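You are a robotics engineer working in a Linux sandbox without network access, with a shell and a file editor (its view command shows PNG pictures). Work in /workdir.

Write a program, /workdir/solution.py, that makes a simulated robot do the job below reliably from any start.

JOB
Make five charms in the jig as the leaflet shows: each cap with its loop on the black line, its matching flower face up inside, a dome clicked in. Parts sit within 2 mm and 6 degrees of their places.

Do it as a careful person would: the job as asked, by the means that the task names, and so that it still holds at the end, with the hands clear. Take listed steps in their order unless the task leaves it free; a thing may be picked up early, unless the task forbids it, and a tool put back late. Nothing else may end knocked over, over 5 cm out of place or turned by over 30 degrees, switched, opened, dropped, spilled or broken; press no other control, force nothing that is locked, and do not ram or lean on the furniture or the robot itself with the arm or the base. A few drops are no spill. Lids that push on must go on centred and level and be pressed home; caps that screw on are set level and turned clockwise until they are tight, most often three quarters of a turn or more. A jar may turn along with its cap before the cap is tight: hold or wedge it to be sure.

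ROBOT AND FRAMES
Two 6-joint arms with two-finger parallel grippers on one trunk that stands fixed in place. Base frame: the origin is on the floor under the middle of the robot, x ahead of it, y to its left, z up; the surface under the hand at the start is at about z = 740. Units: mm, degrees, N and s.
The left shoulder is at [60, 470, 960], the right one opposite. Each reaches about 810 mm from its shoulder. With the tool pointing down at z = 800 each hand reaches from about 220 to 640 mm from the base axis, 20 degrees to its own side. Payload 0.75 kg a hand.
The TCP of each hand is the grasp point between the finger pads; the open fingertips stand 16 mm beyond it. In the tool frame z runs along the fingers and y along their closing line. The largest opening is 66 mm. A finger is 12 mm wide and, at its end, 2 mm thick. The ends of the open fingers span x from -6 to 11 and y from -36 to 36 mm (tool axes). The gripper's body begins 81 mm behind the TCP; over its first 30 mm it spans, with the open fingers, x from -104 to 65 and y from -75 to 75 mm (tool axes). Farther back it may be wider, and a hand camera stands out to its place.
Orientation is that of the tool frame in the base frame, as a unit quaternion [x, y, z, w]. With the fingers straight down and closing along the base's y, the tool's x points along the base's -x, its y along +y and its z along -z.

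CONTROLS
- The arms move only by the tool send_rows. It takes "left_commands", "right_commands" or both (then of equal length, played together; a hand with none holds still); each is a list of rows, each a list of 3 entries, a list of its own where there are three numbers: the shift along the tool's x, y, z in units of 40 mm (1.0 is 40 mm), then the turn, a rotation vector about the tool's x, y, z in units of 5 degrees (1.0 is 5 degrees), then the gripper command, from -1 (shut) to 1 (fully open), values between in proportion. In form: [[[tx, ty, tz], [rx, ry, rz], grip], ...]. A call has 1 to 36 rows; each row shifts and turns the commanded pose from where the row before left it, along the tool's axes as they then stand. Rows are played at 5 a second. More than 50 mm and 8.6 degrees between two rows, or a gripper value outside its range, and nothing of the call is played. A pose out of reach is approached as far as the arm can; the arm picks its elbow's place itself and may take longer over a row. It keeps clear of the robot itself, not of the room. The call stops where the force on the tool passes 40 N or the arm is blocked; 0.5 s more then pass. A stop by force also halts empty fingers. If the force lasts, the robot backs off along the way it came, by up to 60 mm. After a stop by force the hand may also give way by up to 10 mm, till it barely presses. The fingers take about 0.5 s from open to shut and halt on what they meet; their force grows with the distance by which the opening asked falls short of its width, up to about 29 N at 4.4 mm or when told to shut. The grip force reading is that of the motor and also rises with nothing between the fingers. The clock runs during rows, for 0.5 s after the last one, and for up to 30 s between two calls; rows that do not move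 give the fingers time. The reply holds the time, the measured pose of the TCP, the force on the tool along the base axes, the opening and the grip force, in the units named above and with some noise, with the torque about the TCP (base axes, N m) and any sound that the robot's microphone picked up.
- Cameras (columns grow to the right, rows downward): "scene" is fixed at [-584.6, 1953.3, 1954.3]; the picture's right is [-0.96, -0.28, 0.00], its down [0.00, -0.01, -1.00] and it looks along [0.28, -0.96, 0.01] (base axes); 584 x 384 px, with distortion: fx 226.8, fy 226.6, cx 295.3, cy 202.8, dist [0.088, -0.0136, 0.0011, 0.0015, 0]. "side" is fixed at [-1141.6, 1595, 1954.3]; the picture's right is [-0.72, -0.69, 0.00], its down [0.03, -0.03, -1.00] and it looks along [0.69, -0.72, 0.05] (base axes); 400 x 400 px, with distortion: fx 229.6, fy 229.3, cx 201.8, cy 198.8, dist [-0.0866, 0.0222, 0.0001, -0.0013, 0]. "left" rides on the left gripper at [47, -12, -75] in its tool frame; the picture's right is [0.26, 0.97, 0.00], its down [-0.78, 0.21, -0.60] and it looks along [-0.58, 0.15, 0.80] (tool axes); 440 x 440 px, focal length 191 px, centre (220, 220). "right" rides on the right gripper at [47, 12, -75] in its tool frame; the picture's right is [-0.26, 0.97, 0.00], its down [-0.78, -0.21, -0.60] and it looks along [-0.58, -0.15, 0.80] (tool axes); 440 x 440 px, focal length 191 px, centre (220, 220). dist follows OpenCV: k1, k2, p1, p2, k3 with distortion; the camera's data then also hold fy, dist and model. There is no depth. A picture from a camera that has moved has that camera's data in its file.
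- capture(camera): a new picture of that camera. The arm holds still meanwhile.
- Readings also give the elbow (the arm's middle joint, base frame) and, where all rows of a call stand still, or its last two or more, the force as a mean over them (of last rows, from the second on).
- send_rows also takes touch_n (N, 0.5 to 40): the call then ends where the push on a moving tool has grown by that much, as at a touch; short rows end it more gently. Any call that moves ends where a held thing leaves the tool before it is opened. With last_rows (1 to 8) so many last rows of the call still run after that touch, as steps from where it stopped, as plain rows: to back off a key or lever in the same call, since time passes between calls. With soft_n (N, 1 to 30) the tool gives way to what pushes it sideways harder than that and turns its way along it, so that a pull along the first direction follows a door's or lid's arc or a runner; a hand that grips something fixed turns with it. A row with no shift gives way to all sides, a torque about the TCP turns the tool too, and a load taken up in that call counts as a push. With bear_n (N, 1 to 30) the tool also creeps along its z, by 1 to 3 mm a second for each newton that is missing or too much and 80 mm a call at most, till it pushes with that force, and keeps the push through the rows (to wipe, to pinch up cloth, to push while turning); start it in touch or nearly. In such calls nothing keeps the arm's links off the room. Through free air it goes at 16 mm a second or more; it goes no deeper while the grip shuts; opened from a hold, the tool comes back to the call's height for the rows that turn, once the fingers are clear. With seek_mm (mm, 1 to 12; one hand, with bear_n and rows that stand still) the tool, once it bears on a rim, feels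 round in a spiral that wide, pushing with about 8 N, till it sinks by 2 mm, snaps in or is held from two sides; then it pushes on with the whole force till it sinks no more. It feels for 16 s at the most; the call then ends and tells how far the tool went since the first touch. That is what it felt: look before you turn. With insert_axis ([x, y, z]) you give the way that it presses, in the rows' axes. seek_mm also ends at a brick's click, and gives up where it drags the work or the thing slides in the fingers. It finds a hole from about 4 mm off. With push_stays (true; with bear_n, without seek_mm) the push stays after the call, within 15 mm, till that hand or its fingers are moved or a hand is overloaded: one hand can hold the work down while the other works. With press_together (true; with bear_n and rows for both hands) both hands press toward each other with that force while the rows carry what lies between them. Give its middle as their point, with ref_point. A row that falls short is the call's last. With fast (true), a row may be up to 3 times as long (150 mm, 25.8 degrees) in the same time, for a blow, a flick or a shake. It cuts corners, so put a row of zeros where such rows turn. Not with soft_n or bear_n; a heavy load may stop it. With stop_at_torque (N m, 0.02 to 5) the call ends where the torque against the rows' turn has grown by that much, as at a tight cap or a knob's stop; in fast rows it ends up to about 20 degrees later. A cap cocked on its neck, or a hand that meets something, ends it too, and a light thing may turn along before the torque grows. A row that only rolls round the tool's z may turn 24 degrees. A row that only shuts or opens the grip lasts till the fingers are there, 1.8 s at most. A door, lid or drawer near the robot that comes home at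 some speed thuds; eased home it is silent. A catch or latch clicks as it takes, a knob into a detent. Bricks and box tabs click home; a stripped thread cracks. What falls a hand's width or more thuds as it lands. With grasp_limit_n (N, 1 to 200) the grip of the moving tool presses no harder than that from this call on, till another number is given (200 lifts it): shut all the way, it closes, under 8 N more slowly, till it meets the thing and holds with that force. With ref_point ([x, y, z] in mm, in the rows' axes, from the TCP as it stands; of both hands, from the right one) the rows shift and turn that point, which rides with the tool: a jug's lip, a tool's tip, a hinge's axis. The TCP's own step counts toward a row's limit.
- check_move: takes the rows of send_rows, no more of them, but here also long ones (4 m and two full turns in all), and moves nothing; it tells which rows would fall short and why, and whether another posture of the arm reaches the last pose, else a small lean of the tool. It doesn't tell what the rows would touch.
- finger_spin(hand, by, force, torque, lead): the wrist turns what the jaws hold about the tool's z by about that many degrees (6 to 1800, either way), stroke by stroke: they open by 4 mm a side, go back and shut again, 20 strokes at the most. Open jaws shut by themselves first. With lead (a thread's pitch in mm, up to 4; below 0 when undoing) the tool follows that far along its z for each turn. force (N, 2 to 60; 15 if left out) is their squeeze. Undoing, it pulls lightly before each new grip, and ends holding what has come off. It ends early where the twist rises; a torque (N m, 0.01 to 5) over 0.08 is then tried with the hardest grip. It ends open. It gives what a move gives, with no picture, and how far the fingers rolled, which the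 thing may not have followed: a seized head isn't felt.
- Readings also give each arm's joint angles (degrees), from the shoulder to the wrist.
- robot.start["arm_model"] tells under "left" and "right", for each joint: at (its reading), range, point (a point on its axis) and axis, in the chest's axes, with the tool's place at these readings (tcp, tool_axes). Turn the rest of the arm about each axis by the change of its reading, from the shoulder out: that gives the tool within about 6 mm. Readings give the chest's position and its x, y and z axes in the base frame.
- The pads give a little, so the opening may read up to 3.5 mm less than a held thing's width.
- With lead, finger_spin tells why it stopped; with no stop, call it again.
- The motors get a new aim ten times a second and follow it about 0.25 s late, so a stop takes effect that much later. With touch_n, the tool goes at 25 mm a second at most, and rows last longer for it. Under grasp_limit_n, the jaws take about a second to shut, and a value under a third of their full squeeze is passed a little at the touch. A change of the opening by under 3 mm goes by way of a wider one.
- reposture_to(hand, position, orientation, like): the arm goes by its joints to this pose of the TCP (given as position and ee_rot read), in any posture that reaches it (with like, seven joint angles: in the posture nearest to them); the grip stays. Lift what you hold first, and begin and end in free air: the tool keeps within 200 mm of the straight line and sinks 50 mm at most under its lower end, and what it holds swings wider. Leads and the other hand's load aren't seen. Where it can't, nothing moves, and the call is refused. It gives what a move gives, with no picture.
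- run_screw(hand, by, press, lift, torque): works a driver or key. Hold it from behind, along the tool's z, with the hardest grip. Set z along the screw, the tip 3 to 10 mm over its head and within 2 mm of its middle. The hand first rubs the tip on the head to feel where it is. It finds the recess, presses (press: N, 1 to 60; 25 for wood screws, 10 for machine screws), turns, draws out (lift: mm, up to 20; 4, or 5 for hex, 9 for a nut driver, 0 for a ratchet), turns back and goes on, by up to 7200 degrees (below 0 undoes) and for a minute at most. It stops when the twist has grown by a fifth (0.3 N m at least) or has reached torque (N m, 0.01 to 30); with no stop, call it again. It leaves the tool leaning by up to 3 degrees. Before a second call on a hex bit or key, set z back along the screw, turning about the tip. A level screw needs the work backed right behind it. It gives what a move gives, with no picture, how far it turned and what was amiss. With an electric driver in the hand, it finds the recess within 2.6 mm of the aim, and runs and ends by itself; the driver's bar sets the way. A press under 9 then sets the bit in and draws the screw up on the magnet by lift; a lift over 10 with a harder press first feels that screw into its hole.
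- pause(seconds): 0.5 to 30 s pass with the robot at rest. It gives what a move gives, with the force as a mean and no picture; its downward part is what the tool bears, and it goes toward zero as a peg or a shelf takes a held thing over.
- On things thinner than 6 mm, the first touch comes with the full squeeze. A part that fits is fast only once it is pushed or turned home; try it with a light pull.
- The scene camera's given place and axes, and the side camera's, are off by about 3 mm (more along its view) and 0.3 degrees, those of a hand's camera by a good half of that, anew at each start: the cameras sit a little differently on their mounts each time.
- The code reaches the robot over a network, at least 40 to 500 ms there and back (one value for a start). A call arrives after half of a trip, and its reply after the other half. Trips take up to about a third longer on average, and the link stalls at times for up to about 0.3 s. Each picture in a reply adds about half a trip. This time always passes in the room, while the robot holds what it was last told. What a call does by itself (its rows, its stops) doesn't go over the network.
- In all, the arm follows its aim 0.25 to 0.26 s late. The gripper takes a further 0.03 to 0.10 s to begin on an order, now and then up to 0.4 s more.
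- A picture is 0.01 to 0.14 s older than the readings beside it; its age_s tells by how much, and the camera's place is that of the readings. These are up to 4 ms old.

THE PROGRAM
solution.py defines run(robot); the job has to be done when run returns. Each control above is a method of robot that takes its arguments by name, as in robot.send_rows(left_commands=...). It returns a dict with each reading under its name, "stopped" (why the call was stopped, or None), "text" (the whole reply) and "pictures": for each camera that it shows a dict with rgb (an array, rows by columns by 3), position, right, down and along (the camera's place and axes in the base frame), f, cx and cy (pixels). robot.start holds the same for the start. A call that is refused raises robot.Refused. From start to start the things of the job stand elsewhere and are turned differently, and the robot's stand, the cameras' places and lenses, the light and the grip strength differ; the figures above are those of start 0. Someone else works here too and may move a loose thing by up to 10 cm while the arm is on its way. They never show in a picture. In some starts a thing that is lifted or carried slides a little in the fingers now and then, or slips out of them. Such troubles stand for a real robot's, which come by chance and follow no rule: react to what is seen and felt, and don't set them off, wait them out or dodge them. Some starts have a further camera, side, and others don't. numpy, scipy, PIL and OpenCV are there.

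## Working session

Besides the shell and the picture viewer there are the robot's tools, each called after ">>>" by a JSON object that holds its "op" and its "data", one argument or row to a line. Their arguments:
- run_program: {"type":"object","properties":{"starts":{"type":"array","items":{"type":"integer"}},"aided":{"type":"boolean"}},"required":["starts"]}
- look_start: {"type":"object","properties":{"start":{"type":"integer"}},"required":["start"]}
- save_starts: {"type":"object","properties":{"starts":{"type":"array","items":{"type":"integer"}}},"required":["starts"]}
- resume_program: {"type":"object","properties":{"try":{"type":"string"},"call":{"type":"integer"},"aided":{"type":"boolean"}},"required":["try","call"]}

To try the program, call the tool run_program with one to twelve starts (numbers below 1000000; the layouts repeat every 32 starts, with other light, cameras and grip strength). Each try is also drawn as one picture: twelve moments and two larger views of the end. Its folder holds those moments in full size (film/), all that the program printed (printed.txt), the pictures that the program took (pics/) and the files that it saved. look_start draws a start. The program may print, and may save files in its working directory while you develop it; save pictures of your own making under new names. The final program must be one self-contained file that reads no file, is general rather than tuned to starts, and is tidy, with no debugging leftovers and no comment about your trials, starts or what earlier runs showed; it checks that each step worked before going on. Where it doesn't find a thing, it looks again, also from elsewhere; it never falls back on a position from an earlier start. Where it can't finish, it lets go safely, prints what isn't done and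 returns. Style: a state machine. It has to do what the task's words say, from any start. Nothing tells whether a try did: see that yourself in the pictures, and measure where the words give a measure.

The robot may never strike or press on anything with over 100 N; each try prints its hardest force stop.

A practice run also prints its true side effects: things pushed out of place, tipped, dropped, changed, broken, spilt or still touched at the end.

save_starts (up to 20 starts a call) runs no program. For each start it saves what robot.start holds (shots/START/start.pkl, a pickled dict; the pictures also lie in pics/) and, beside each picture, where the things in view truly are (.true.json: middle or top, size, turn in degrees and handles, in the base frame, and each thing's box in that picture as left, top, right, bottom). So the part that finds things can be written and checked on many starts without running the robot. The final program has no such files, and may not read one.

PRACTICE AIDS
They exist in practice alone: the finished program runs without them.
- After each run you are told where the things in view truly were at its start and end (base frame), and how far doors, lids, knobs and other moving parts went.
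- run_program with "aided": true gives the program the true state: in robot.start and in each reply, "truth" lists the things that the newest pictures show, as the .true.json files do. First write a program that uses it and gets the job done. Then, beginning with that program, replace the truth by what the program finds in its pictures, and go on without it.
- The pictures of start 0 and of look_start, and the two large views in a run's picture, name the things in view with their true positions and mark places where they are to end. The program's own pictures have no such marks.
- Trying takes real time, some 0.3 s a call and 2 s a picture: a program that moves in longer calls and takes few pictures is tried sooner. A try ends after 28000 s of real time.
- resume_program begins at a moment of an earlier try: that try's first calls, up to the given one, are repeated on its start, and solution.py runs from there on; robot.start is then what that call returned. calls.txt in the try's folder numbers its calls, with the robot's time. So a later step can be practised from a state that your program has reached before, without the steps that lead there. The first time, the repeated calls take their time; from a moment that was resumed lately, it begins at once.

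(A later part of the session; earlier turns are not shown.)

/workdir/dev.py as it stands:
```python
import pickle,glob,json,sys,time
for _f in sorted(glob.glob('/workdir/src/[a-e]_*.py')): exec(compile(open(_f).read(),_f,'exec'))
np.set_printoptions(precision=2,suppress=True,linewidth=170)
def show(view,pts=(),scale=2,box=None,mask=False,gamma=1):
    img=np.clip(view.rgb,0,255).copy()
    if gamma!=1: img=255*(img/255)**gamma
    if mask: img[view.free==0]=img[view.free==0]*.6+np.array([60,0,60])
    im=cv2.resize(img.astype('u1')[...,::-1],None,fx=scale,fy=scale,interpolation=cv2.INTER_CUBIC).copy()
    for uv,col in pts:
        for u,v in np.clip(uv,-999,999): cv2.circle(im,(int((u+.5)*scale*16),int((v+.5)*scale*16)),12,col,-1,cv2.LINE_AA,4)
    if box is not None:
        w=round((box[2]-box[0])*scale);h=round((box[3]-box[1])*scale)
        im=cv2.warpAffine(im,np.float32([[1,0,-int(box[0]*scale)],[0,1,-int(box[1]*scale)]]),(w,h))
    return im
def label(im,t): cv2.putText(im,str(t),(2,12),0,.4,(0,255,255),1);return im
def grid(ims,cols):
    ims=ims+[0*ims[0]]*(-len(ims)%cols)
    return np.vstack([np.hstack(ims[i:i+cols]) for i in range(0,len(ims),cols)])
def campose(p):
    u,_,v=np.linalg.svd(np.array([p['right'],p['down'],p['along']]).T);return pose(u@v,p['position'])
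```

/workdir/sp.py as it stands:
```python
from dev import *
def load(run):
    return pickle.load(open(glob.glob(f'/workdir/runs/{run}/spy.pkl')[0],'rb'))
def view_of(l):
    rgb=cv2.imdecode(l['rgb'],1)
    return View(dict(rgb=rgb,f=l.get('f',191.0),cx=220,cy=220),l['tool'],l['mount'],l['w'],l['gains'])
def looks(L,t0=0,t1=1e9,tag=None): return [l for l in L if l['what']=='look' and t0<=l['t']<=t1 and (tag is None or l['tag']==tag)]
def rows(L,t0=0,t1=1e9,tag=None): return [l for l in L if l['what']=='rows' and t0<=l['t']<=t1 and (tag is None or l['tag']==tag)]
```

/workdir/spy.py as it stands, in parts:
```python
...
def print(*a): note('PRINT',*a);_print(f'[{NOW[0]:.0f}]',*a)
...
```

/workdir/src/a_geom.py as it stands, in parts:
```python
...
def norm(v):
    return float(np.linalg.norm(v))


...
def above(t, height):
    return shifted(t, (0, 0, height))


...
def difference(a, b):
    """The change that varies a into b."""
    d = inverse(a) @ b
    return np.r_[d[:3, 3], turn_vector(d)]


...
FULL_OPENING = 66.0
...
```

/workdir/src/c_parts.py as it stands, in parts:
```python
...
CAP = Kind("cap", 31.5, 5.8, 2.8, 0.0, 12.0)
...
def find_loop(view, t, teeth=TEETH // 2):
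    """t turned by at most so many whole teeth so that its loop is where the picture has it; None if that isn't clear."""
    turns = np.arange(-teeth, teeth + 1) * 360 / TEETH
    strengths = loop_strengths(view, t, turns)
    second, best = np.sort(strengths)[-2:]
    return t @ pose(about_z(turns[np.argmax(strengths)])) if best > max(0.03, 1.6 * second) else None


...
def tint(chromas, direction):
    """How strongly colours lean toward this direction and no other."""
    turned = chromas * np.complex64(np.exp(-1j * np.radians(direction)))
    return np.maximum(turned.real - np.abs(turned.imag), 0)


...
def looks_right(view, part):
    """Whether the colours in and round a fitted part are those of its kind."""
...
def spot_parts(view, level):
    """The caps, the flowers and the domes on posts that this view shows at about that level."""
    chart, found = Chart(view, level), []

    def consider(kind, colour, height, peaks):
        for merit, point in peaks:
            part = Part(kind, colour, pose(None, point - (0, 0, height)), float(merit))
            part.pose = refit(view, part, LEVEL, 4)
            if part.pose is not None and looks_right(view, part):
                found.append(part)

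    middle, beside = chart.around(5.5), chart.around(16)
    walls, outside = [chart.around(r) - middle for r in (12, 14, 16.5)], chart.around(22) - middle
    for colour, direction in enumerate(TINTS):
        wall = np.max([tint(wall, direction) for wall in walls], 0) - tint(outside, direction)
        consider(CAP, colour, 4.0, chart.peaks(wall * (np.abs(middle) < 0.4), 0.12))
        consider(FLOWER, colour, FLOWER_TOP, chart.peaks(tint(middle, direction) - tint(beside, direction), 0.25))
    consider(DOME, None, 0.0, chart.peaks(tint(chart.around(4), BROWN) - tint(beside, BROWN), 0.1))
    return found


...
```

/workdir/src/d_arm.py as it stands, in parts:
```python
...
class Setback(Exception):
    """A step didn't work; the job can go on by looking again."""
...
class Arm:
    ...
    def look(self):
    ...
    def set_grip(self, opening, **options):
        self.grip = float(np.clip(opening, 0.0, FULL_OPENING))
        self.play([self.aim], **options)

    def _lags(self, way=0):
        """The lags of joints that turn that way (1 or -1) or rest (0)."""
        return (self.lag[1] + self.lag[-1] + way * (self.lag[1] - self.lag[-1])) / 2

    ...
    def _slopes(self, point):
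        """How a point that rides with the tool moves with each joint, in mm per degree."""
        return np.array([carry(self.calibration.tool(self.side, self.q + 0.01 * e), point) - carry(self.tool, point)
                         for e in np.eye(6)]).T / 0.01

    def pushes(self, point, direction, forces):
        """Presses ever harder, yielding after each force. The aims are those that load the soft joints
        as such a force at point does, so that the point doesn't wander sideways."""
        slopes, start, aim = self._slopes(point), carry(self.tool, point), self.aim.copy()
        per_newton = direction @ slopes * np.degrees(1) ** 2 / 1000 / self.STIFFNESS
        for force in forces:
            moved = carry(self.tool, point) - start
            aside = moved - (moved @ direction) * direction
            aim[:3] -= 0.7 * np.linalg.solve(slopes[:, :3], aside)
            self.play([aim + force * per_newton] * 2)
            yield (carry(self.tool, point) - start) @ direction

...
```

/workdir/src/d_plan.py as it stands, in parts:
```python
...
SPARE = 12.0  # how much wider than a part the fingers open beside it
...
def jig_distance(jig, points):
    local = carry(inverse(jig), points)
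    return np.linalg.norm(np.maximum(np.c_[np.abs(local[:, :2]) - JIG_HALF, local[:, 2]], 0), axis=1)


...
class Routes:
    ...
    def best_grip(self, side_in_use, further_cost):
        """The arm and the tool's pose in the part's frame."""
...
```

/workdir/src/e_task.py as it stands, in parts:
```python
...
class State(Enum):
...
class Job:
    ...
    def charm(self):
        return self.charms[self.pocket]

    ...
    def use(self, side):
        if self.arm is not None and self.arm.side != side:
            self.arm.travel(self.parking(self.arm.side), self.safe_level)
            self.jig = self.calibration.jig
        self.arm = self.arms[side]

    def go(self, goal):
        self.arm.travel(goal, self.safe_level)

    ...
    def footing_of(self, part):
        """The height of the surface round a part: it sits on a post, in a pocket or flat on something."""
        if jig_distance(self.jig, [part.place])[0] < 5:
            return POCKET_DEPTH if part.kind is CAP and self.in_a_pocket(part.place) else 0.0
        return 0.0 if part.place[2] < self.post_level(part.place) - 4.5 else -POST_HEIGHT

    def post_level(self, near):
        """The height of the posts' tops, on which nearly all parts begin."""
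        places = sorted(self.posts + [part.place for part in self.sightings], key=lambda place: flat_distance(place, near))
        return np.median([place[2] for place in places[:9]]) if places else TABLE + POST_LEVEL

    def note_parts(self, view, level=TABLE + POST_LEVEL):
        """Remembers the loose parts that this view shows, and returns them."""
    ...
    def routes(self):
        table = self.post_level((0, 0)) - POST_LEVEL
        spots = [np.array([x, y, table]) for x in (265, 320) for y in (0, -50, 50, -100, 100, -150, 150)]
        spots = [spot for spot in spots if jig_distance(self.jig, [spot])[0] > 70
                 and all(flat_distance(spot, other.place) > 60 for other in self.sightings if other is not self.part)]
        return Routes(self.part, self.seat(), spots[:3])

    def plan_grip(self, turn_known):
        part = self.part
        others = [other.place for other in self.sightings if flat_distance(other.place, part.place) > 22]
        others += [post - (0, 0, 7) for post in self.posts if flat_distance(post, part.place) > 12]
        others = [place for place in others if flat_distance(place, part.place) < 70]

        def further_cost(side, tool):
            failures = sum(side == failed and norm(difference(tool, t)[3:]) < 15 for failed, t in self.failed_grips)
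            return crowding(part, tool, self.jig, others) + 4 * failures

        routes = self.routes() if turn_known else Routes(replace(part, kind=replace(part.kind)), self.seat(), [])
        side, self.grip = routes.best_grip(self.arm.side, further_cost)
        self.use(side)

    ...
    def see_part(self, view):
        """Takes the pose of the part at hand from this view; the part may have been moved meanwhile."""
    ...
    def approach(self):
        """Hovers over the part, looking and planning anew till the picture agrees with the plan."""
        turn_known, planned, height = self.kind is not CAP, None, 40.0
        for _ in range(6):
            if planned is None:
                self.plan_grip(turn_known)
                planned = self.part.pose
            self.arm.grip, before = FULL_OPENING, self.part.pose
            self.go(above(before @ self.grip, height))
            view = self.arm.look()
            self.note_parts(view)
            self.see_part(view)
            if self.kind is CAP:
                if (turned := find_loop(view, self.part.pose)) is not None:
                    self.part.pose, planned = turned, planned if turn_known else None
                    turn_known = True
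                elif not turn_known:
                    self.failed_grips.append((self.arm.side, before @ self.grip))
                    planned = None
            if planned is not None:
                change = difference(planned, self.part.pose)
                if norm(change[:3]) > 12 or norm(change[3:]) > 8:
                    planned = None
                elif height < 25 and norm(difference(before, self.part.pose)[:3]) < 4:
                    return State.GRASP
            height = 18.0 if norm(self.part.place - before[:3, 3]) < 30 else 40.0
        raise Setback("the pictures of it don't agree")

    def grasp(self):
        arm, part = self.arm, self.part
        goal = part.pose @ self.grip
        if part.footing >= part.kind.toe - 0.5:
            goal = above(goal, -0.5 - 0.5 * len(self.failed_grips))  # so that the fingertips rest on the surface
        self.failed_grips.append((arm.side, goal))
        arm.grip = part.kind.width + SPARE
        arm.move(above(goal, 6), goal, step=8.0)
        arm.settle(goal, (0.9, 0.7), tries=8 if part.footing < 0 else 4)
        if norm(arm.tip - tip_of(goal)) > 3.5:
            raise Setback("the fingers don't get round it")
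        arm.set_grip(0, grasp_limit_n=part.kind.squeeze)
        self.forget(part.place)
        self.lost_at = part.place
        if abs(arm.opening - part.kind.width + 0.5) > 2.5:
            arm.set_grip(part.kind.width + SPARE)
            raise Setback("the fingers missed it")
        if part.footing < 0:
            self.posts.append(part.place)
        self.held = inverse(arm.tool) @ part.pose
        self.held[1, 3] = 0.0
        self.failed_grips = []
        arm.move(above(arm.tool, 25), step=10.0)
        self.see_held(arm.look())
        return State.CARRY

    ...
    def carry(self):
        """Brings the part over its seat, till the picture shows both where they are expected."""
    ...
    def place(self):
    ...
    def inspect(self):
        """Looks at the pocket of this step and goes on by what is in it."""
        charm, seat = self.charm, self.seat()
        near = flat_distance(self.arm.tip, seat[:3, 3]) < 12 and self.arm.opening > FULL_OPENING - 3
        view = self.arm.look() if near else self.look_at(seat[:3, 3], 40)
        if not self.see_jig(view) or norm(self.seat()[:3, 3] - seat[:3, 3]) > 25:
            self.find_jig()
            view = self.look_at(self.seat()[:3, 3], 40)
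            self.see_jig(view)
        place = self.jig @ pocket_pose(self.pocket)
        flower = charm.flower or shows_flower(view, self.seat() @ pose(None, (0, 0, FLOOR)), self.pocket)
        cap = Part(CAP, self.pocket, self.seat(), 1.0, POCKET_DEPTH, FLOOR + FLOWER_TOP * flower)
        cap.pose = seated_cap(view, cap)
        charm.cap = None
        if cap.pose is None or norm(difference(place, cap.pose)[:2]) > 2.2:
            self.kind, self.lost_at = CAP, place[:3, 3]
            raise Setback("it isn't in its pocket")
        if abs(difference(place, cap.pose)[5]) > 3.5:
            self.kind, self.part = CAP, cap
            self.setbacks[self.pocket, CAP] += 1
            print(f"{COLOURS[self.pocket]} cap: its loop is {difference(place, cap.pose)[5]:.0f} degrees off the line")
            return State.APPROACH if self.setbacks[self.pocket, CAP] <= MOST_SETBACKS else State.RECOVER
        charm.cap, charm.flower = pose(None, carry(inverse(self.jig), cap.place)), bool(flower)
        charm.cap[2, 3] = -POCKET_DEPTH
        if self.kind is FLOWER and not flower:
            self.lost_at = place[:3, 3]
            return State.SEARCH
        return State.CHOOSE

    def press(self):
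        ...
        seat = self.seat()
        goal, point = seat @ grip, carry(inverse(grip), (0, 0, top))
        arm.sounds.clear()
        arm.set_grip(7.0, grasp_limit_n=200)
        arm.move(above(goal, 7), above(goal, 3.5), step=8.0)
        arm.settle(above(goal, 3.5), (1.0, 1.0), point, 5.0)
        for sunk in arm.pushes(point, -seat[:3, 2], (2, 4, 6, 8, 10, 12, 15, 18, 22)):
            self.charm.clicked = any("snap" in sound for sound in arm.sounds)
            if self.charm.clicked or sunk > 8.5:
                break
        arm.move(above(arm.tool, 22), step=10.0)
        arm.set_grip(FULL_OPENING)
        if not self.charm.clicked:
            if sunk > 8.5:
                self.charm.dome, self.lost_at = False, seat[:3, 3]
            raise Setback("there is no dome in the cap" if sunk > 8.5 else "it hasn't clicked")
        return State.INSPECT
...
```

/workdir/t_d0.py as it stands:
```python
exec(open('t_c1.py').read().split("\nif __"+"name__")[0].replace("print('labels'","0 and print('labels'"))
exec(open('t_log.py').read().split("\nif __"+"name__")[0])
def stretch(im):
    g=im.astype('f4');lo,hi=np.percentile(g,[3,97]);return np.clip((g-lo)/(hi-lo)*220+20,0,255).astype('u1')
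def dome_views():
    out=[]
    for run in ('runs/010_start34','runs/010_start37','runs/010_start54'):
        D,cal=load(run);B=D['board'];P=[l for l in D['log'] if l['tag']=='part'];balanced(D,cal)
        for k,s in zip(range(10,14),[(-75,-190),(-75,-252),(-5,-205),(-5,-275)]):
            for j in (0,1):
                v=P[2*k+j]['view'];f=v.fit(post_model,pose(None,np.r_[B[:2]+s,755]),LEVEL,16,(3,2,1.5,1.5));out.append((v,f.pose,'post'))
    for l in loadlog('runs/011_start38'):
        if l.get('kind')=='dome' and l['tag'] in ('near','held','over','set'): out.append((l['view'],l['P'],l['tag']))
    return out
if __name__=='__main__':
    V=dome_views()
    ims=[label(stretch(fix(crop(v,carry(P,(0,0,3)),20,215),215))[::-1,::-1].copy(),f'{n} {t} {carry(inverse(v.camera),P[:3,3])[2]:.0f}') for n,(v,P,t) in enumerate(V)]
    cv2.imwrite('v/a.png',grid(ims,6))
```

```bash
cd /workdir && cat > ed.py <<'EOF'
def sub(path,a,b,n=1):
    s=open(path).read();assert s.count(a)>=1,(path,a);open(path,'w').write(s.replace(a,b) if n==0 else s.replace(a,b,n))
def between(path,a,b):
    s=open(path).read();i=s.index(a);return s[i:s.index(b,i)] if b else s[i:]
def span(path,a,b,new): sub(path,between(path,a,b),new)
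G,V,C,A,P,T=('src/'+n+'.py' for n in 'a_geom b_view c_parts d_arm d_plan e_task'.split())
EOF
python3 - <<'EOF'
from ed import *
sub(C,"- tint(outside, direction)\n","- 0.4 * tint(outside, direction)\n")
sub(C,'''            if part.pose is not None and looks_right(view, part):
                found.append(part)
''','''            if part.pose is not None and looks_right(view, part):
                if kind is CAP and (turned := find_loop(view, part.pose)) is not None:
                    part.pose = turned
                found.append(part)
''')
sub(A,"slopes, start, aim = self._slopes(point), carry(self.tool, point), self.aim.copy()\n        per_newton = direction @ slopes * np.degrees(1) ** 2 / 1000 / self.STIFFNESS\n",
"slopes, start = self._slopes(point), carry(self.tool, point)\n        per_newton = direction @ slopes * np.degrees(1) ** 2 / 1000 / self.STIFFNESS\n        aim = self.q + self._lags(np.clip(per_newton / 0.05, -1, 1))\n")
sub(T,"def plan_grip(self, turn_known):","def plan_grip(self):")
span(T,"        routes = self.routes() if turn_known","        self.use(side)","        side, self.grip = self.routes().best_grip(self.arm.side, further_cost)\n")
span(T,'        turn_known, planned, height =','    def grasp','''        turn_seen, planned, height = self.kind is not CAP, None, 40.0
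        for _ in range(7):
            if planned is None:
                self.plan_grip()
                planned = self.part.pose
            self.arm.grip, before = FULL_OPENING, self.part.pose
            self.go(above(before @ self.grip, height))
            view = self.arm.look()
            self.note_parts(view)
            self.see_part(view)
            if self.kind is CAP and (turned := find_loop(view, self.part.pose)) is not None:
                self.part.pose, turn_seen = turned, True
            change = difference(planned, self.part.pose)
            if not turn_seen:
                self.failed_grips.append((self.arm.side, before @ self.grip))
            if not turn_seen or norm(change[:3]) > 12 or norm(change[3:]) > 8:
                planned = None
            elif height < 25 and norm(difference(before, self.part.pose)[:3]) < 4:
                return State.GRASP
            height = 18.0 if norm(self.part.place - before[:3, 3]) < 30 else 40.0
        raise Setback("the pictures of it don't agree")

''')
sub(T,'''        if abs(arm.opening - part.kind.width + 0.5) > 2.5:
            arm.set_grip(part.kind.width + SPARE)
            raise Setback("the fingers missed it")
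        if part.footing < 0:
            self.posts.append(part.place)
''','''        if part.footing < 0 or part.place[2] > self.post_level(part.place) - 7 and jig_distance(self.jig, [part.place])[0] > 5:
            self.posts.append(part.place)
        if abs(arm.opening - part.kind.width + 0.5) > 2.5:
            arm.set_grip(part.kind.width + SPARE)
            raise Setback("the fingers missed it")
''')
sub(T,"self.post_level(part.place) - 4.5","self.post_level(part.place) - 5.5")
sub(T,"sunk > 8.5","sunk > 7.5",0)
sub(T,"        if abs(difference(place, cap.pose)[5]) > 3.5:","        if abs(difference(place, cap.pose)[5]) > 3.5 and charm.dome == charm.clicked:")
EOF
python3 t_c2.py 2>&1 | grep -v "merit"; python3 - <<'EOF'
from sp import *
L=load('016_start12')
for l in looks(L,150,182): print(round(l['t']),[(x.kind.name,x.colour,round(x.merit,2),x.place.round()) for x in spot_parts(view_of(l),757) if x.place[0]<400])
EOF
```

```text
runs/010_start34 0.22802600723046523
 miss 3 [(0, 'cap', 1, 1041), (0, 'cap', 3, 1041), (0, 'cap', 4, 1041)]
 bad 4 [(57, 'cap', 1, 0.19), (58, 'cap', 0, 0.17), (59, 'cap', 1, 0.12), (64, 'cap', 1, 0.15)]
runs/010_start37 0.17979113872234637
 miss 1 [(0, 'cap', 3, 1039)]
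 bad 0 []
runs/010_start54 0.18597592757298395
 miss 3 [(0, 'cap', 1, 1037), (0, 'cap', 3, 1037), (0, 'cap', 4, 1037)]
 bad 0 []
152 []
162 [('cap', 1, 0.18, array([348.,  71., 738.]))]
165 [('cap', 1, 0.18, array([349.,  74., 740.]))]
168 [('cap', 1, 0.16, array([337.,  79., 747.]))]
170 []
173 [('cap', 1, 0.26, array([353.,  69., 730.]))]
181 [('cap', 1, 0.31, array([354.,  69., 728.]))]
```

```bash
cd /workdir && ls && cat build.sh && wc -l src/*.py && cat src/a_geom.py
```

```text
base.py
build.sh
cal1.pkl
dev.py
dump.py
ed.py
exp.py
layouts.pkl
mont.py
mount.pkl
pics
runs
shots
solution.py
sp.py
spy.py
src
start0
t1.py
t_c0.py
t_c1.py
t_c2.py
t_d0.py
t_d1.py
t_e0.py
t_e1.py
t_e2.py
t_e3.py
t_e4.py
t_fing.py
t_jig.py
t_k.py
t_k2.py
t_kin.py
t_log.py
t_p0.py
t_p1.py
t_p2.py
t_p3.py
t_p4.py
t_p5.py
t_p6.py
t_p7.py
t_p8.py
t_plan.py
t_q.py
t_r.py
t_s.py
t_seat.py
t_set.py
v
vis0.py
#!/bin/bash
cat src/[a-e]_*.py "$@" > solution.py && python3 -c "import ast;ast.parse(open('solution.py').read())" && python3 -m pyflakes solution.py 2>/dev/null | head
  248 src/a_geom.py
  285 src/b_view.py
  298 src/c_parts.py
  180 src/d_arm.py
  104 src/d_plan.py
  555 src/e_task.py
 1670 total
"""Makes five bottle-cap charms in the jig, in the order of the leaflet.

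The arms are soft and read their own pose only roughly, so every pick and placement is steered by the
hand cameras: models of the fingers, the jig and the parts are fitted to edges in the pictures.
Units: mm, degrees, N. A pose is a 4 x 4 matrix in the base frame.
"""
import itertools
from collections import Counter
from dataclasses import dataclass, replace
from enum import Enum, auto

import cv2
import numpy as np

SIDES = ("left", "right")
COLOURS = ("red", "yellow", "blue", "green", "purple")  # pockets 1 to 5


# ---------------------------------------------------------------------------- geometry

def unit(v):
    v = np.asarray(v, float)
    return v / np.maximum(np.linalg.norm(v, axis=-1, keepdims=True), 1e-12)


def norm(v):
    return float(np.linalg.norm(v))


def wrap(angle):
    return (angle + 180.0) % 360.0 - 180.0


def bearing(v):
    return float(np.degrees(np.arctan2(v[1], v[0])))


def angle_between(a, b):
    return float(np.degrees(np.arccos(np.clip(unit(a) @ unit(b), -1, 1))))


def turn(vector):
    """The rotation matrix of a rotation vector."""
    return cv2.Rodrigues(np.radians(np.asarray(vector, float)))[0]


def turn_vector(rotation):
    return np.degrees(cv2.Rodrigues(np.ascontiguousarray(rotation[:3, :3]))[0].ravel())


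def about_y(angle):
    c, s = np.cos(np.radians(angle)), np.sin(np.radians(angle))
    return np.array([[c, 0, s], [0, 1, 0], [-s, 0, c]])


def about_z(angle):
    c, s = np.cos(np.radians(angle)), np.sin(np.radians(angle))
    return np.array([[c, -s, 0], [s, c, 0], [0, 0, 1]])


def from_quaternion(q):
    q = unit(q)
    return turn(unit(q[:3]) * np.degrees(2 * np.arctan2(norm(q[:3]), q[3])))


def to_quaternion(rotation):
    vector = turn_vector(rotation)
    half = np.radians(norm(vector)) / 2
    return np.r_[unit(vector) * np.sin(half), np.cos(half)]


def pose(rotation=None, position=(0, 0, 0)):
    result = np.eye(4)
    if rotation is not None:
        result[:3, :3] = rotation
    result[:3, 3] = position
    return result


def inverse(t):
    return pose(t[:3, :3].T, -t[:3, :3].T @ t[:3, 3])


def carry(t, points):
    """Points given in the frame t, in the frame that t is given in."""
    return np.asarray(points, float) @ t[:3, :3].T + t[:3, 3]


def shifted(t, by):
    return pose(t[:3, :3], t[:3, 3] + by)


def above(t, height):
    return shifted(t, (0, 0, height))


def varied(t, change):
    """t shifted by change[:3] and turned by change[3:], both in its own axes."""
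    return t @ pose(turn(change[3:]), change[:3])


def difference(a, b):
    """The change that varies a into b."""
    d = inverse(a) @ b
    return np.r_[d[:3, 3], turn_vector(d)]


def tilt_of(t):
    return angle_between(t[:3, 2], (0, 0, 1))


def flat_distance(a, b):
    return float(np.hypot(a[0] - b[0], a[1] - b[1]))


def leaning(heading, lean):
    """Tool axes with the fingers down, tipped by lean toward heading; the closing line stays level."""
    return about_z(heading) @ about_y(180.0 - lean)


def heading_of(t):
    return wrap(bearing(t[:3, 1]) - 90.0)


# ---------------------------------------------------------------------------- the robot's build

SHOULDER = {"left": np.array([60.0, 470.0, 960.0]), "right": np.array([60.0, -470.0, 960.0])}
MIRROR = {"left": -1.0, "right": 1.0}
UPPER_ARM, FOREARM, HAND_LENGTH = np.array([59.6, 0.0, 300.0]), 300.0, 199.75
WRIST_REACH = 594.0
TIP = np.array([3.9, 0.0, 15.6])  # middle between the fingertips' end edges, tool frame
TIP_HALF_WIDTH = 5.1
FULL_OPENING = 66.0
CAMERA_MOUNT = {
    "left": pose(about_z(165.18) @ about_y(36.61) @ about_z(-90.03), (47.35, -12.45, -75.7)),
    "right": pose(about_z(-165.13) @ about_y(36.64) @ about_z(-90.01), (47.3, 12.55, -76.0)),
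}


def tool_at(side, q):
    """The tool's pose at the six joint angles q, by the nominal build."""
    m = MIRROR[side]
    upper = about_z(m * q[0]) @ about_y(q[1])
    fore = upper @ about_y(q[2])
    hand = fore @ about_z(m * q[3]) @ about_y(q[4]) @ about_z(m * q[5])
    return pose(hand, SHOULDER[side] + upper @ UPPER_ARM + fore[:, 2] * FOREARM + hand[:, 2] * HAND_LENGTH)


def wrist_of(side, t):
    """The wrist's place as seen from the shoulder."""
    return t[:3, 3] - t[:3, 2] * HAND_LENGTH - SHOULDER[side]


def within_reach(side, t, reach):
    """t, drawn level toward the shoulder as far as is needed to keep the wrist within reach."""
    wrist = wrist_of(side, t)
    excess = np.hypot(*wrist[:2]) - np.sqrt(reach ** 2 - wrist[2] ** 2)
    return shifted(t, -max(0.0, excess) * unit(wrist * (1, 1, 0)))


def joints_at(side, t):
    """The inverse of tool_at, with the elbow up and the wrist bent down."""
    m, wrist, upper = MIRROR[side], wrist_of(side, t), norm(UPPER_ARM)
    crook = np.degrees(np.arctan2(UPPER_ARM[0], UPPER_ARM[2]))
    bend = np.arccos(np.clip((wrist @ wrist - upper ** 2 - FOREARM ** 2) / (2 * upper * FOREARM), -1, 1))
    slope = np.arctan2(np.hypot(*wrist[:2]), wrist[2]) - np.arctan2(FOREARM * np.sin(bend), upper + FOREARM * np.cos(bend))
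    swing, shoulder, elbow = bearing(wrist), np.degrees(slope) - crook, np.degrees(bend) + crook
    w = (about_z(swing) @ about_y(shoulder + elbow)).T @ t[:3, :3]
    roll, pitch, spin = np.degrees([np.arctan2(w[1, 2], w[0, 2]), np.arccos(np.clip(w[2, 2], -1, 1)),
                                    np.arctan2(w[2, 1], -w[2, 0])])
    return np.array([m * swing, shoulder, elbow, m * roll, pitch, m * spin])


def blend_readings(side, t, q):
    """The joint angles from the readings of the tool's pose and of the joints, which are rounded about alike."""
    exact = joints_at(side, t)
    slope = np.array([difference(t, tool_at(side, exact + 0.01 * e)) / 0.01 for e in np.eye(6)]).T
    return exact + np.linalg.solve(slope.T @ slope + np.eye(6), np.clip(wrap(q - exact), -1, 1))


class Calibration:
    """A Kalman filter on how the arms truly differ from their readings, fed with views of the jig.

    Each arm has six joint offsets, two sags, a shift of its base and a shift and turn of its hand;
    the last six states are the jig's pose.
    """
    SPREAD = np.r_[1.5, 1.5, 1.5, 4.0, 2.0, 3.0, 0.6, 0.6, [1.0] * 3, [0.6] * 3, [0.3] * 3]
    NOISE = np.r_[[0.5] * 3, [0.2] * 3]
    JIG_SPREAD = np.r_[[50.0] * 3, [15.0] * 3]
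    JIG_DRIFT = np.r_[0.1, 0.1, 0.02, 0.02, 0.02, 0.05]

    def __init__(self):
        n = len(self.SPREAD)
        self.block = {"left": slice(0, n), "right": slice(n, 2 * n)}
        self.state = np.zeros(2 * n + 6)
        self.covariance = np.diag(np.r_[self.SPREAD, self.SPREAD, self.JIG_SPREAD] ** 2)
        self.jig = None

    @staticmethod
    def _slack(errors, q):
        fore, upper = np.sin(np.radians([q[1] + q[2], q[1] + 11.0]))
        return errors[:6] + [0, errors[6] * (upper + fore - 1.6), errors[7] * (fore - 0.9), 0, 0, 0]

    def tool(self, side, q, state=None):
        """Where the tool truly is when the joints read q."""
        e = (self.state if state is None else state)[self.block[side]]
        return varied(shifted(tool_at(side, q + self._slack(e, q)), e[8:11]), e[11:17])

    def joints(self, side, t):
        """What the joints read when the tool truly is at t."""
        e = self.state[self.block[side]]
        q = joints_at(side, shifted(t @ inverse(varied(np.eye(4), e[11:17])), -e[8:11]))
        return q - self._slack(e, q - e[:6])

    def forget_jig(self, rough):
        """Starts the jig's pose afresh, because it was first found or has been moved."""
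        self.jig = rough
        self.covariance[-6:] = 0
        self.covariance[:, -6:] = 0
        self.covariance[-6:, -6:] = np.diag(self.JIG_SPREAD ** 2)

    def _expectation(self, side, q, seen, state):
        def misfit(s):
            return difference(seen, inverse(self.tool(side, q, s)) @ varied(self.jig, s[-6:]))
        value, slope = misfit(state), np.zeros((6, len(state)))
        for i in itertools.chain(range(len(state))[self.block[side]], range(len(state))[-6:]):
            slope[:, i] = (misfit(state + 0.01 * np.eye(len(state))[i]) - value) / 0.01
        return value, slope

    def learn(self, side, q, seen, covariance):
        """Takes in the jig's pose as seen in the tool frame."""
        lever = np.eye(6)
        lever[:3, 3:] = np.cross(np.eye(3), inverse(seen)[:3, 3]).T * -np.pi / 180
        noise = covariance + lever @ np.diag(self.NOISE ** 2) @ lever.T
        self.covariance[-6:, -6:] += np.diag(self.JIG_DRIFT ** 2)
        state = self.state
        for attempt in range(3):
            value, slope = self._expectation(side, q, seen, state)
            spread = slope @ self.covariance @ slope.T + noise
            if attempt == 0 and value @ np.linalg.solve(spread, value) > 60:
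                self.forget_jig(self.tool(side, q) @ seen)
                continue
            gain = self.covariance @ slope.T @ np.linalg.inv(spread)
            state = self.state - gain @ (value + slope @ (self.state - state))
        self.covariance = self.covariance - gain @ spread @ gain.T
        self.jig = varied(self.jig, state[-6:])
        self.state = np.r_[state[:-6], np.zeros(6)]
```

```bash
cd /workdir && cat src/b_view.py
```

```text
# ---------------------------------------------------------------------------- pictures and edge fitting

@dataclass
class Edges:
    """Points on a thing's edges. Going along direction, the colour rises by contrast toward the right."""
    points: np.ndarray
    directions: np.ndarray
    contrast: np.ndarray

    def __add__(self, other):
        return Edges(*(np.vstack([a, b]) for a, b in zip(vars(self).values(), vars(other).values())))

    def __getitem__(self, keep):
        return Edges(*(a[keep] for a in vars(self).values()))


NO_EDGES = Edges(*np.zeros((3, 0, 3)))
BRIGHTER, DARKER = np.ones(3), -np.ones(3)


def edges_through(points, directions, contrast):
    return Edges(points, unit(directions), np.tile(contrast / np.abs(contrast).sum(), (len(points), 1)))


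def line(a, b, count, contrast):
    a, b = np.array(a, float), np.array(b, float)
    return edges_through(a + (np.arange(count)[:, None] + 0.5) / count * (b - a), np.tile(b - a, (count, 1)), contrast)


def ring(radius, z=0.0, count=36, start=0.0, end=360.0):
    angles = np.radians(start + (np.arange(count) + 0.5) / count * (end - start))
    return np.c_[radius * np.cos(angles), radius * np.sin(angles), np.full(count, z)]


def arc(centre, radius, count, contrast, start=0.0, end=360.0):
    """An edge round centre; contrast is the outside's colour less the inside's."""
    spokes = ring(radius, 0.0, count, start, end)
    return edges_through(spokes + centre, np.cross((0, 0, 1), spokes), contrast)


def rectangle(x0, x1, y0, y1, spacing, contrast):
    corners = [(x0, y0, 0), (x1, y0, 0), (x1, y1, 0), (x0, y1, 0), (x0, y0, 0)]
    return sum((line(a, b, max(1, round(norm(np.subtract(a, b)) / spacing)), contrast)
                for a, b in zip(corners, corners[1:])), NO_EDGES)


def finger_edges(opening):
    """The outline of the two fingertips, in the tool frame."""
    result = NO_EDGES
    for s in (-1, 1):
        def at(x, y, z):
            return x, s * (opening / 2 + y), z
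        for a, b, count in ((at(7.8, 0, 15.63), at(-0.1, 0, 15.63), 6),
                            (at(-2.3, 0.27, 12.63), at(-11.5, 2.7, -14.37), 14),
                            (at(11.9, 10.39, -2.37), at(9.5, 1.99, 12.63), 14)):
            result += line(*(a, b)[::s], count, BRIGHTER)
    return result


FINGER_BLOCKS = (  # corners of convex blocks that cover a finger; y counts outward from its inner face
    [(9.2, 0, 15.8), (9.2, 0.6, 15.8), (-1.5, 0, 15.8), (-28, 6.5, -62), (-28, 28, -62), (16.5, 3.5, -28), (16.5, 26, -28)],
    [(16.5, 3.5, -28), (16.5, 26, -28), (23, 4, -35), (23, 28, -35), (25, 5, -48), (25, 30, -48),
     (19, 6, -70), (19, 36, -70), (-20, 6, -62), (-20, 30, -62)],
)


@dataclass
class Fit:
    pose: np.ndarray
    support: float  # share of the visible edge points that lie on an edge of the picture
    count: int  # how many do
    covariance: np.ndarray


class View:
    """One picture of a hand camera, with the pose that the hand had."""

    def __init__(self, picture, tool, mount, opening, gains):
        self.rgb = np.asarray(picture["rgb"], np.float32) * gains.astype(np.float32)
        self.shade = np.log(self.rgb.mean(-1) + 10)
        self.focal = picture["f"]
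        self.centre = np.array([picture["cx"], picture["cy"]]) - 0.5
        self.tool, self.mount = tool, mount
        self.free = np.zeros(self.rgb.shape[:2], np.uint8)
        self.free[3:-12, 3:-3] = 1
        for block, s in itertools.product(FINGER_BLOCKS, (-1, 1)):
            self.hide(carry(tool, (np.array(block, float) + (0, opening / 2, 0)) * (1, s, 1)))

    @property
    def camera(self):
        return self.tool @ self.mount

    def eye(self, t):
        """The camera's place in the frame t."""
        return carry(inverse(t), self.camera[:3, 3])

    def project(self, points):
        p = carry(inverse(self.camera), points)
        return self.centre + self.focal * p[..., :2] / np.maximum(p[..., 2:], 1.0)

    def on_level(self, pixels, z):
        """Where the rays through these pixels meet the level z."""
        pixels, camera = np.asarray(pixels, float), self.camera
        rays = np.concatenate([(pixels - self.centre) / self.focal, np.ones_like(pixels[..., :1])], -1) @ camera[:3, :3].T
        return camera[:3, 3] + rays * (z - camera[2, 3]) / np.minimum(rays[..., 2:], -1e-3)

    def hide(self, points):
        """Marks what lies behind the hull of these points as not to be seen."""
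        hull = cv2.convexHull(np.clip(self.project(points), -3000, 3000).round().astype(np.int32))
        cv2.fillConvexPoly(self.free, hull, 0)
        cv2.polylines(self.free, [hull], True, 0, 3)

    @staticmethod
    def _sample(image, pixels, how):
        flat = pixels.reshape(-1, 2).astype(np.float32)
        grid = np.resize(flat, (len(flat) // 1024 + 1, 1024, 2))
        values = cv2.remap(image, grid, None, how, borderMode=cv2.BORDER_REPLICATE)
        return values.reshape(-1, *image.shape[2:])[:len(flat)].reshape(*pixels.shape[:-1], *image.shape[2:])

    def colours(self, pixels):
        return self._sample(self.rgb, pixels, cv2.INTER_LINEAR)

    def shades(self, pixels):
        return self._sample(self.shade, pixels, cv2.INTER_LINEAR)

    def colours_at(self, points):
        return self.colours(self.project(points))

    def sees(self, pixels):
        return self._sample(self.free, pixels, cv2.INTER_NEAREST) > 0

    def lay(self, edges, t):
        """The pixels of a thing's edge points, and the edges' normals there."""
        pixels = self.project(carry(t, edges.points))
        along = unit(self.project(carry(t, edges.points + 0.1 * edges.directions)) - pixels)
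        return pixels, along[:, ::-1] * (-1, 1)

    def best_shift(self, edges, pixels, normals, reach):
        """The shift in the picture at which the edges as a whole meet most contrast."""
        steps = np.arange(-reach, reach + 0.1, 1.0 if reach <= 12 else 2.0)
        shifts = np.array(list(itertools.product(steps, steps)))
        at = pixels + shifts[:, None]
        outer, inner = self.colours(at + 1.5 * normals), self.colours(at - 1.5 * normals)
        rise = ((outer - inner) * edges.contrast).sum(-1) / ((outer + inner).mean(-1) / 2 + 10)
        return shifts[np.argmax((np.clip(rise, -0.25, 0.25) * self.sees(at)).sum(1))]

    def find_edges(self, edges, pixels, normals, reach, least):
        """How far along each normal the picture's edge lies, and whether there is one."""
        steps = np.arange(-reach - 1.5, reach + 1.51, 0.5)
        at = pixels[:, None] + steps[:, None] * normals[:, None]
        profile = sum(self.colours(at + k * (normals[:, ::-1] * (1, -1))[:, None]) for k in (-0.8, 0, 0.8)) / 3
        level = np.einsum("nmc,nc->nm", profile, edges.contrast)
        rise, steps = (level[:, 4:] - level[:, :-4]) / (profile.mean((1, 2))[:, None] + 10), steps[2:-2]
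        peak = np.zeros_like(rise)
        peak[:, 1:-1] = (rise[:, 1:-1] >= rise[:, :-2]) & (rise[:, 1:-1] >= rise[:, 2:])
        merit = peak * rise * np.exp(-0.25 * (steps / reach) ** 2)
        rows, best = np.arange(len(rise)), np.clip(np.argmax(merit, 1), 1, len(steps) - 2)
        before, top, after = (rise[rows, best + k] for k in (-1, 0, 1))
        offset = steps[best] + np.clip(0.25 * (before - after) / np.minimum(before - 2 * top + after, -1e-9), -0.5, 0.5)
        return offset, (merit[rows, best] > 0) & (top > least)

    def fit(self, model, t, spread, shift=8, reaches=(4, 2.5, 1.5), least=0.04):
        """Fits a thing's pose to the picture, starting from t, which is known to within spread.

        model gives the edges that face the camera, from the camera's place in the thing's frame.
        """
        start, prior = t, np.diag(1 / np.square(spread))
        for reach in ([0] if shift else []) + list(reaches):
            edges = model(self.eye(t))
            pixels, normals = self.lay(edges, t)
            visible = self.sees(pixels + 1.5 * normals) & self.sees(pixels - 1.5 * normals)
            if visible.sum() < 8:
                return Fit(start, 0.0, 0, np.linalg.inv(prior))
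            edges, pixels, normals = edges[visible], pixels[visible], normals[visible]
            if reach:
                offset, found = self.find_edges(edges, pixels, normals, reach, least)
            else:
                offset, found = normals @ self.best_shift(edges, pixels, normals, shift), np.ones(len(pixels), bool)
            target, scale = pixels + offset[:, None] * normals, max(0.4, reach / 3) if reach else 50.0
            for _ in range(3):
                local = inverse(self.camera) @ t
                p = carry(local, edges.points)
                misfit = ((self.centre + self.focal * p[:, :2] / p[:, 2:] - target) * normals).sum(1)
                slope = self.focal / p[:, 2:] * np.c_[normals, -(normals * p[:, :2]).sum(1) / p[:, 2]] @ local[:3, :3]
                slope = np.c_[slope, np.radians(np.cross(edges.points, slope))]
                weighted = slope.T * (found / (1 + (misfit / scale) ** 2))
                information = weighted @ slope + prior
                t = varied(t, -np.linalg.solve(information, weighted @ misfit + prior @ difference(start, t)))
        good = found & (np.abs(misfit) < 0.9)
        return Fit(t, float(good.mean()), int(good.sum()), np.linalg.inv(information))


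def fit_mount(view, opening):
    """The camera's true place on the hand, from where the fingertips show; None if they don't show well."""
    view.free[:] = 1
    edges = finger_edges(opening)
    fit = view.fit(lambda eye: edges, view.tool, [3.0] * 3 + [0.01] * 3, shift=9, reaches=(5, 3, 2, 1.5), least=0.12)
    return inverse(fit.pose) @ view.camera if fit.support > 0.85 else None


# ---------------------------------------------------------------------------- the jig

JIG_HALF = np.array([140.0, 36.0])  # its frame: middle of the top face, x toward pocket 5, y toward the lines
PITCH, POCKET_Y, POCKET_RADIUS, POCKET_DEPTH, LABEL_Y = 52.0, 2.0, 16.7, 4.2, -26.4
LABEL_RGB = np.array([[200, 45, 55], [240, 195, 45], [50, 95, 190], [50, 160, 80], [135, 65, 180]], float)
WHITE_RGB, WOOD_RGB = np.array([235.0, 232.0, 222.0]), np.array([215.0, 160.0, 110.0])
HUES = np.array([355.0, 45.0, 218.0, 135.0, 277.0])
JIG_TOP = 769.0  # about


def pocket_x(pocket):
    return (pocket - 2) * PITCH


def jig_edges(filled=()):
    result = rectangle(-140, 140, -36, 36, 9, np.array([-1, 0, 0.8])) + rectangle(-135, 135, -33.95, -18.8, 4.5, WOOD_RGB - WHITE_RGB)
    for pocket in range(5):
        x, rise = pocket_x(pocket), WHITE_RGB - LABEL_RGB[pocket]
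        result += arc((x + 11.75, LABEL_Y, 0), 6.73, 6, rise, -70, 70) + arc((x - 11.75, LABEL_Y, 0), 6.73, 6, rise, 110, 250)
        mark = rectangle(x - 1.02, x + 1.02, 19.7, 34.75, 2.5, BRIGHTER)
        result += mark[mark.points[:, 1] > 28] if pocket in filled else mark + arc((x, POCKET_Y, 0), POCKET_RADIUS, 20, BRIGHTER)
    return result


def colour_masks(rgb, least_saturation):
    """For each of the five colours, the pixels that have it."""
    hue, saturation, value = np.moveaxis(cv2.cvtColor(np.ascontiguousarray(rgb, np.float32), cv2.COLOR_RGB2HSV), -1, 0)
    widths, floors = (17, 9, 24, 38, 30), least_saturation + np.array([0.17, 0.27, 0.05, 0.0, 0.0])
    return [(np.abs(wrap(hue - h)) < w) & (saturation > s) & (value > 28) for h, w, s in zip(HUES, widths, floors)]


def guess_jig(view):
    """Rough poses of the jig, the likeliest first, from its row of coloured labels."""
    spots = []
    for pocket, mask in enumerate(colour_masks(cv2.GaussianBlur(view.rgb, (0, 0), 0.8), 0.28)):
        for contour in cv2.findContours(mask.astype(np.uint8) & view.free, cv2.RETR_EXTERNAL, cv2.CHAIN_APPROX_NONE)[0]:
            outline = view.on_level(contour[:, 0], JIG_TOP)[:, :2].astype(np.float32)
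            moments = cv2.moments(cv2.convexHull(outline))
            if len(contour) > 10 and 110 < moments["m00"] < 900:
                spots.append((pocket, np.array([moments["m10"], moments["m01"]]) / moments["m00"]))
    guesses = {}
    for (i, a), (j, b) in itertools.combinations(spots, 2):
        if i == j or not 0.8 < norm(b - a) / abs(j - i) / PITCH < 1.25:
            continue
        step = (b - a) / (j - i)
        members = tuple(n for n, (k, c) in enumerate(spots) if norm(a + (k - i) * step - c) < 7)
        pockets, places = np.array([spots[n][0] for n in members]), np.array([spots[n][1] for n in members])
        step, middle = np.polyfit(pockets - 2, places, 1)
        eye = view.camera[:3, 3]
        label = eye + (np.r_[middle, JIG_TOP] - eye) * PITCH / norm(step)
        guesses[members] = pose(about_z(bearing(step)), label) @ pose(None, (0, -LABEL_Y, 0))
    return [guesses[members] for members in sorted(guesses, key=len, reverse=True)[:3]]


def fit_jig(view, expected, filled):
    """The jig's pose in this view, looked for first where it is expected and then anywhere; or None."""
    edges = jig_edges(filled)

    def settled(t, spread, shift, reaches):
        fit = view.fit(lambda eye: edges, t, spread, shift, reaches)
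        return fit if fit.support > 0.68 and fit.count > 45 else None

    loose = np.r_[[20.0] * 3, [6.0] * 3]
    fit = None if expected is None else settled(expected, loose, 8, (5, 3, 2, 1.5, 1.5))
    if fit and fit.support > 0.8:
        return fit
    for guess in guess_jig(view):
        tries = [settled(guess @ pose(turn((roll, 0, 0))), loose, 8, (8, 6, 4, 3, 2, 1.5, 1.5)) for roll in (0, -8, 8)]
        tries = [t for t in tries + [fit] if t]
        if tries:
            return max(tries, key=lambda t: t.count)
    return fit


def colour_gains(view, jig):
    """Gains on red, green and blue that make the jig's label strip white; None if too little of it shows."""
    pixels = view.project(carry(jig, [(x + dx, LABEL_Y + dy, 0) for x in (-78, -26, 26, 78)
                                      for dx in (-2, 0, 2) for dy in (-3, 0, 3)]))
    colours = view.colours(pixels)[view.sees(pixels)]
    if len(colours) < 9:
        return None
    gains = np.median(WHITE_RGB / colours, 0)
    return gains / gains.mean()
```

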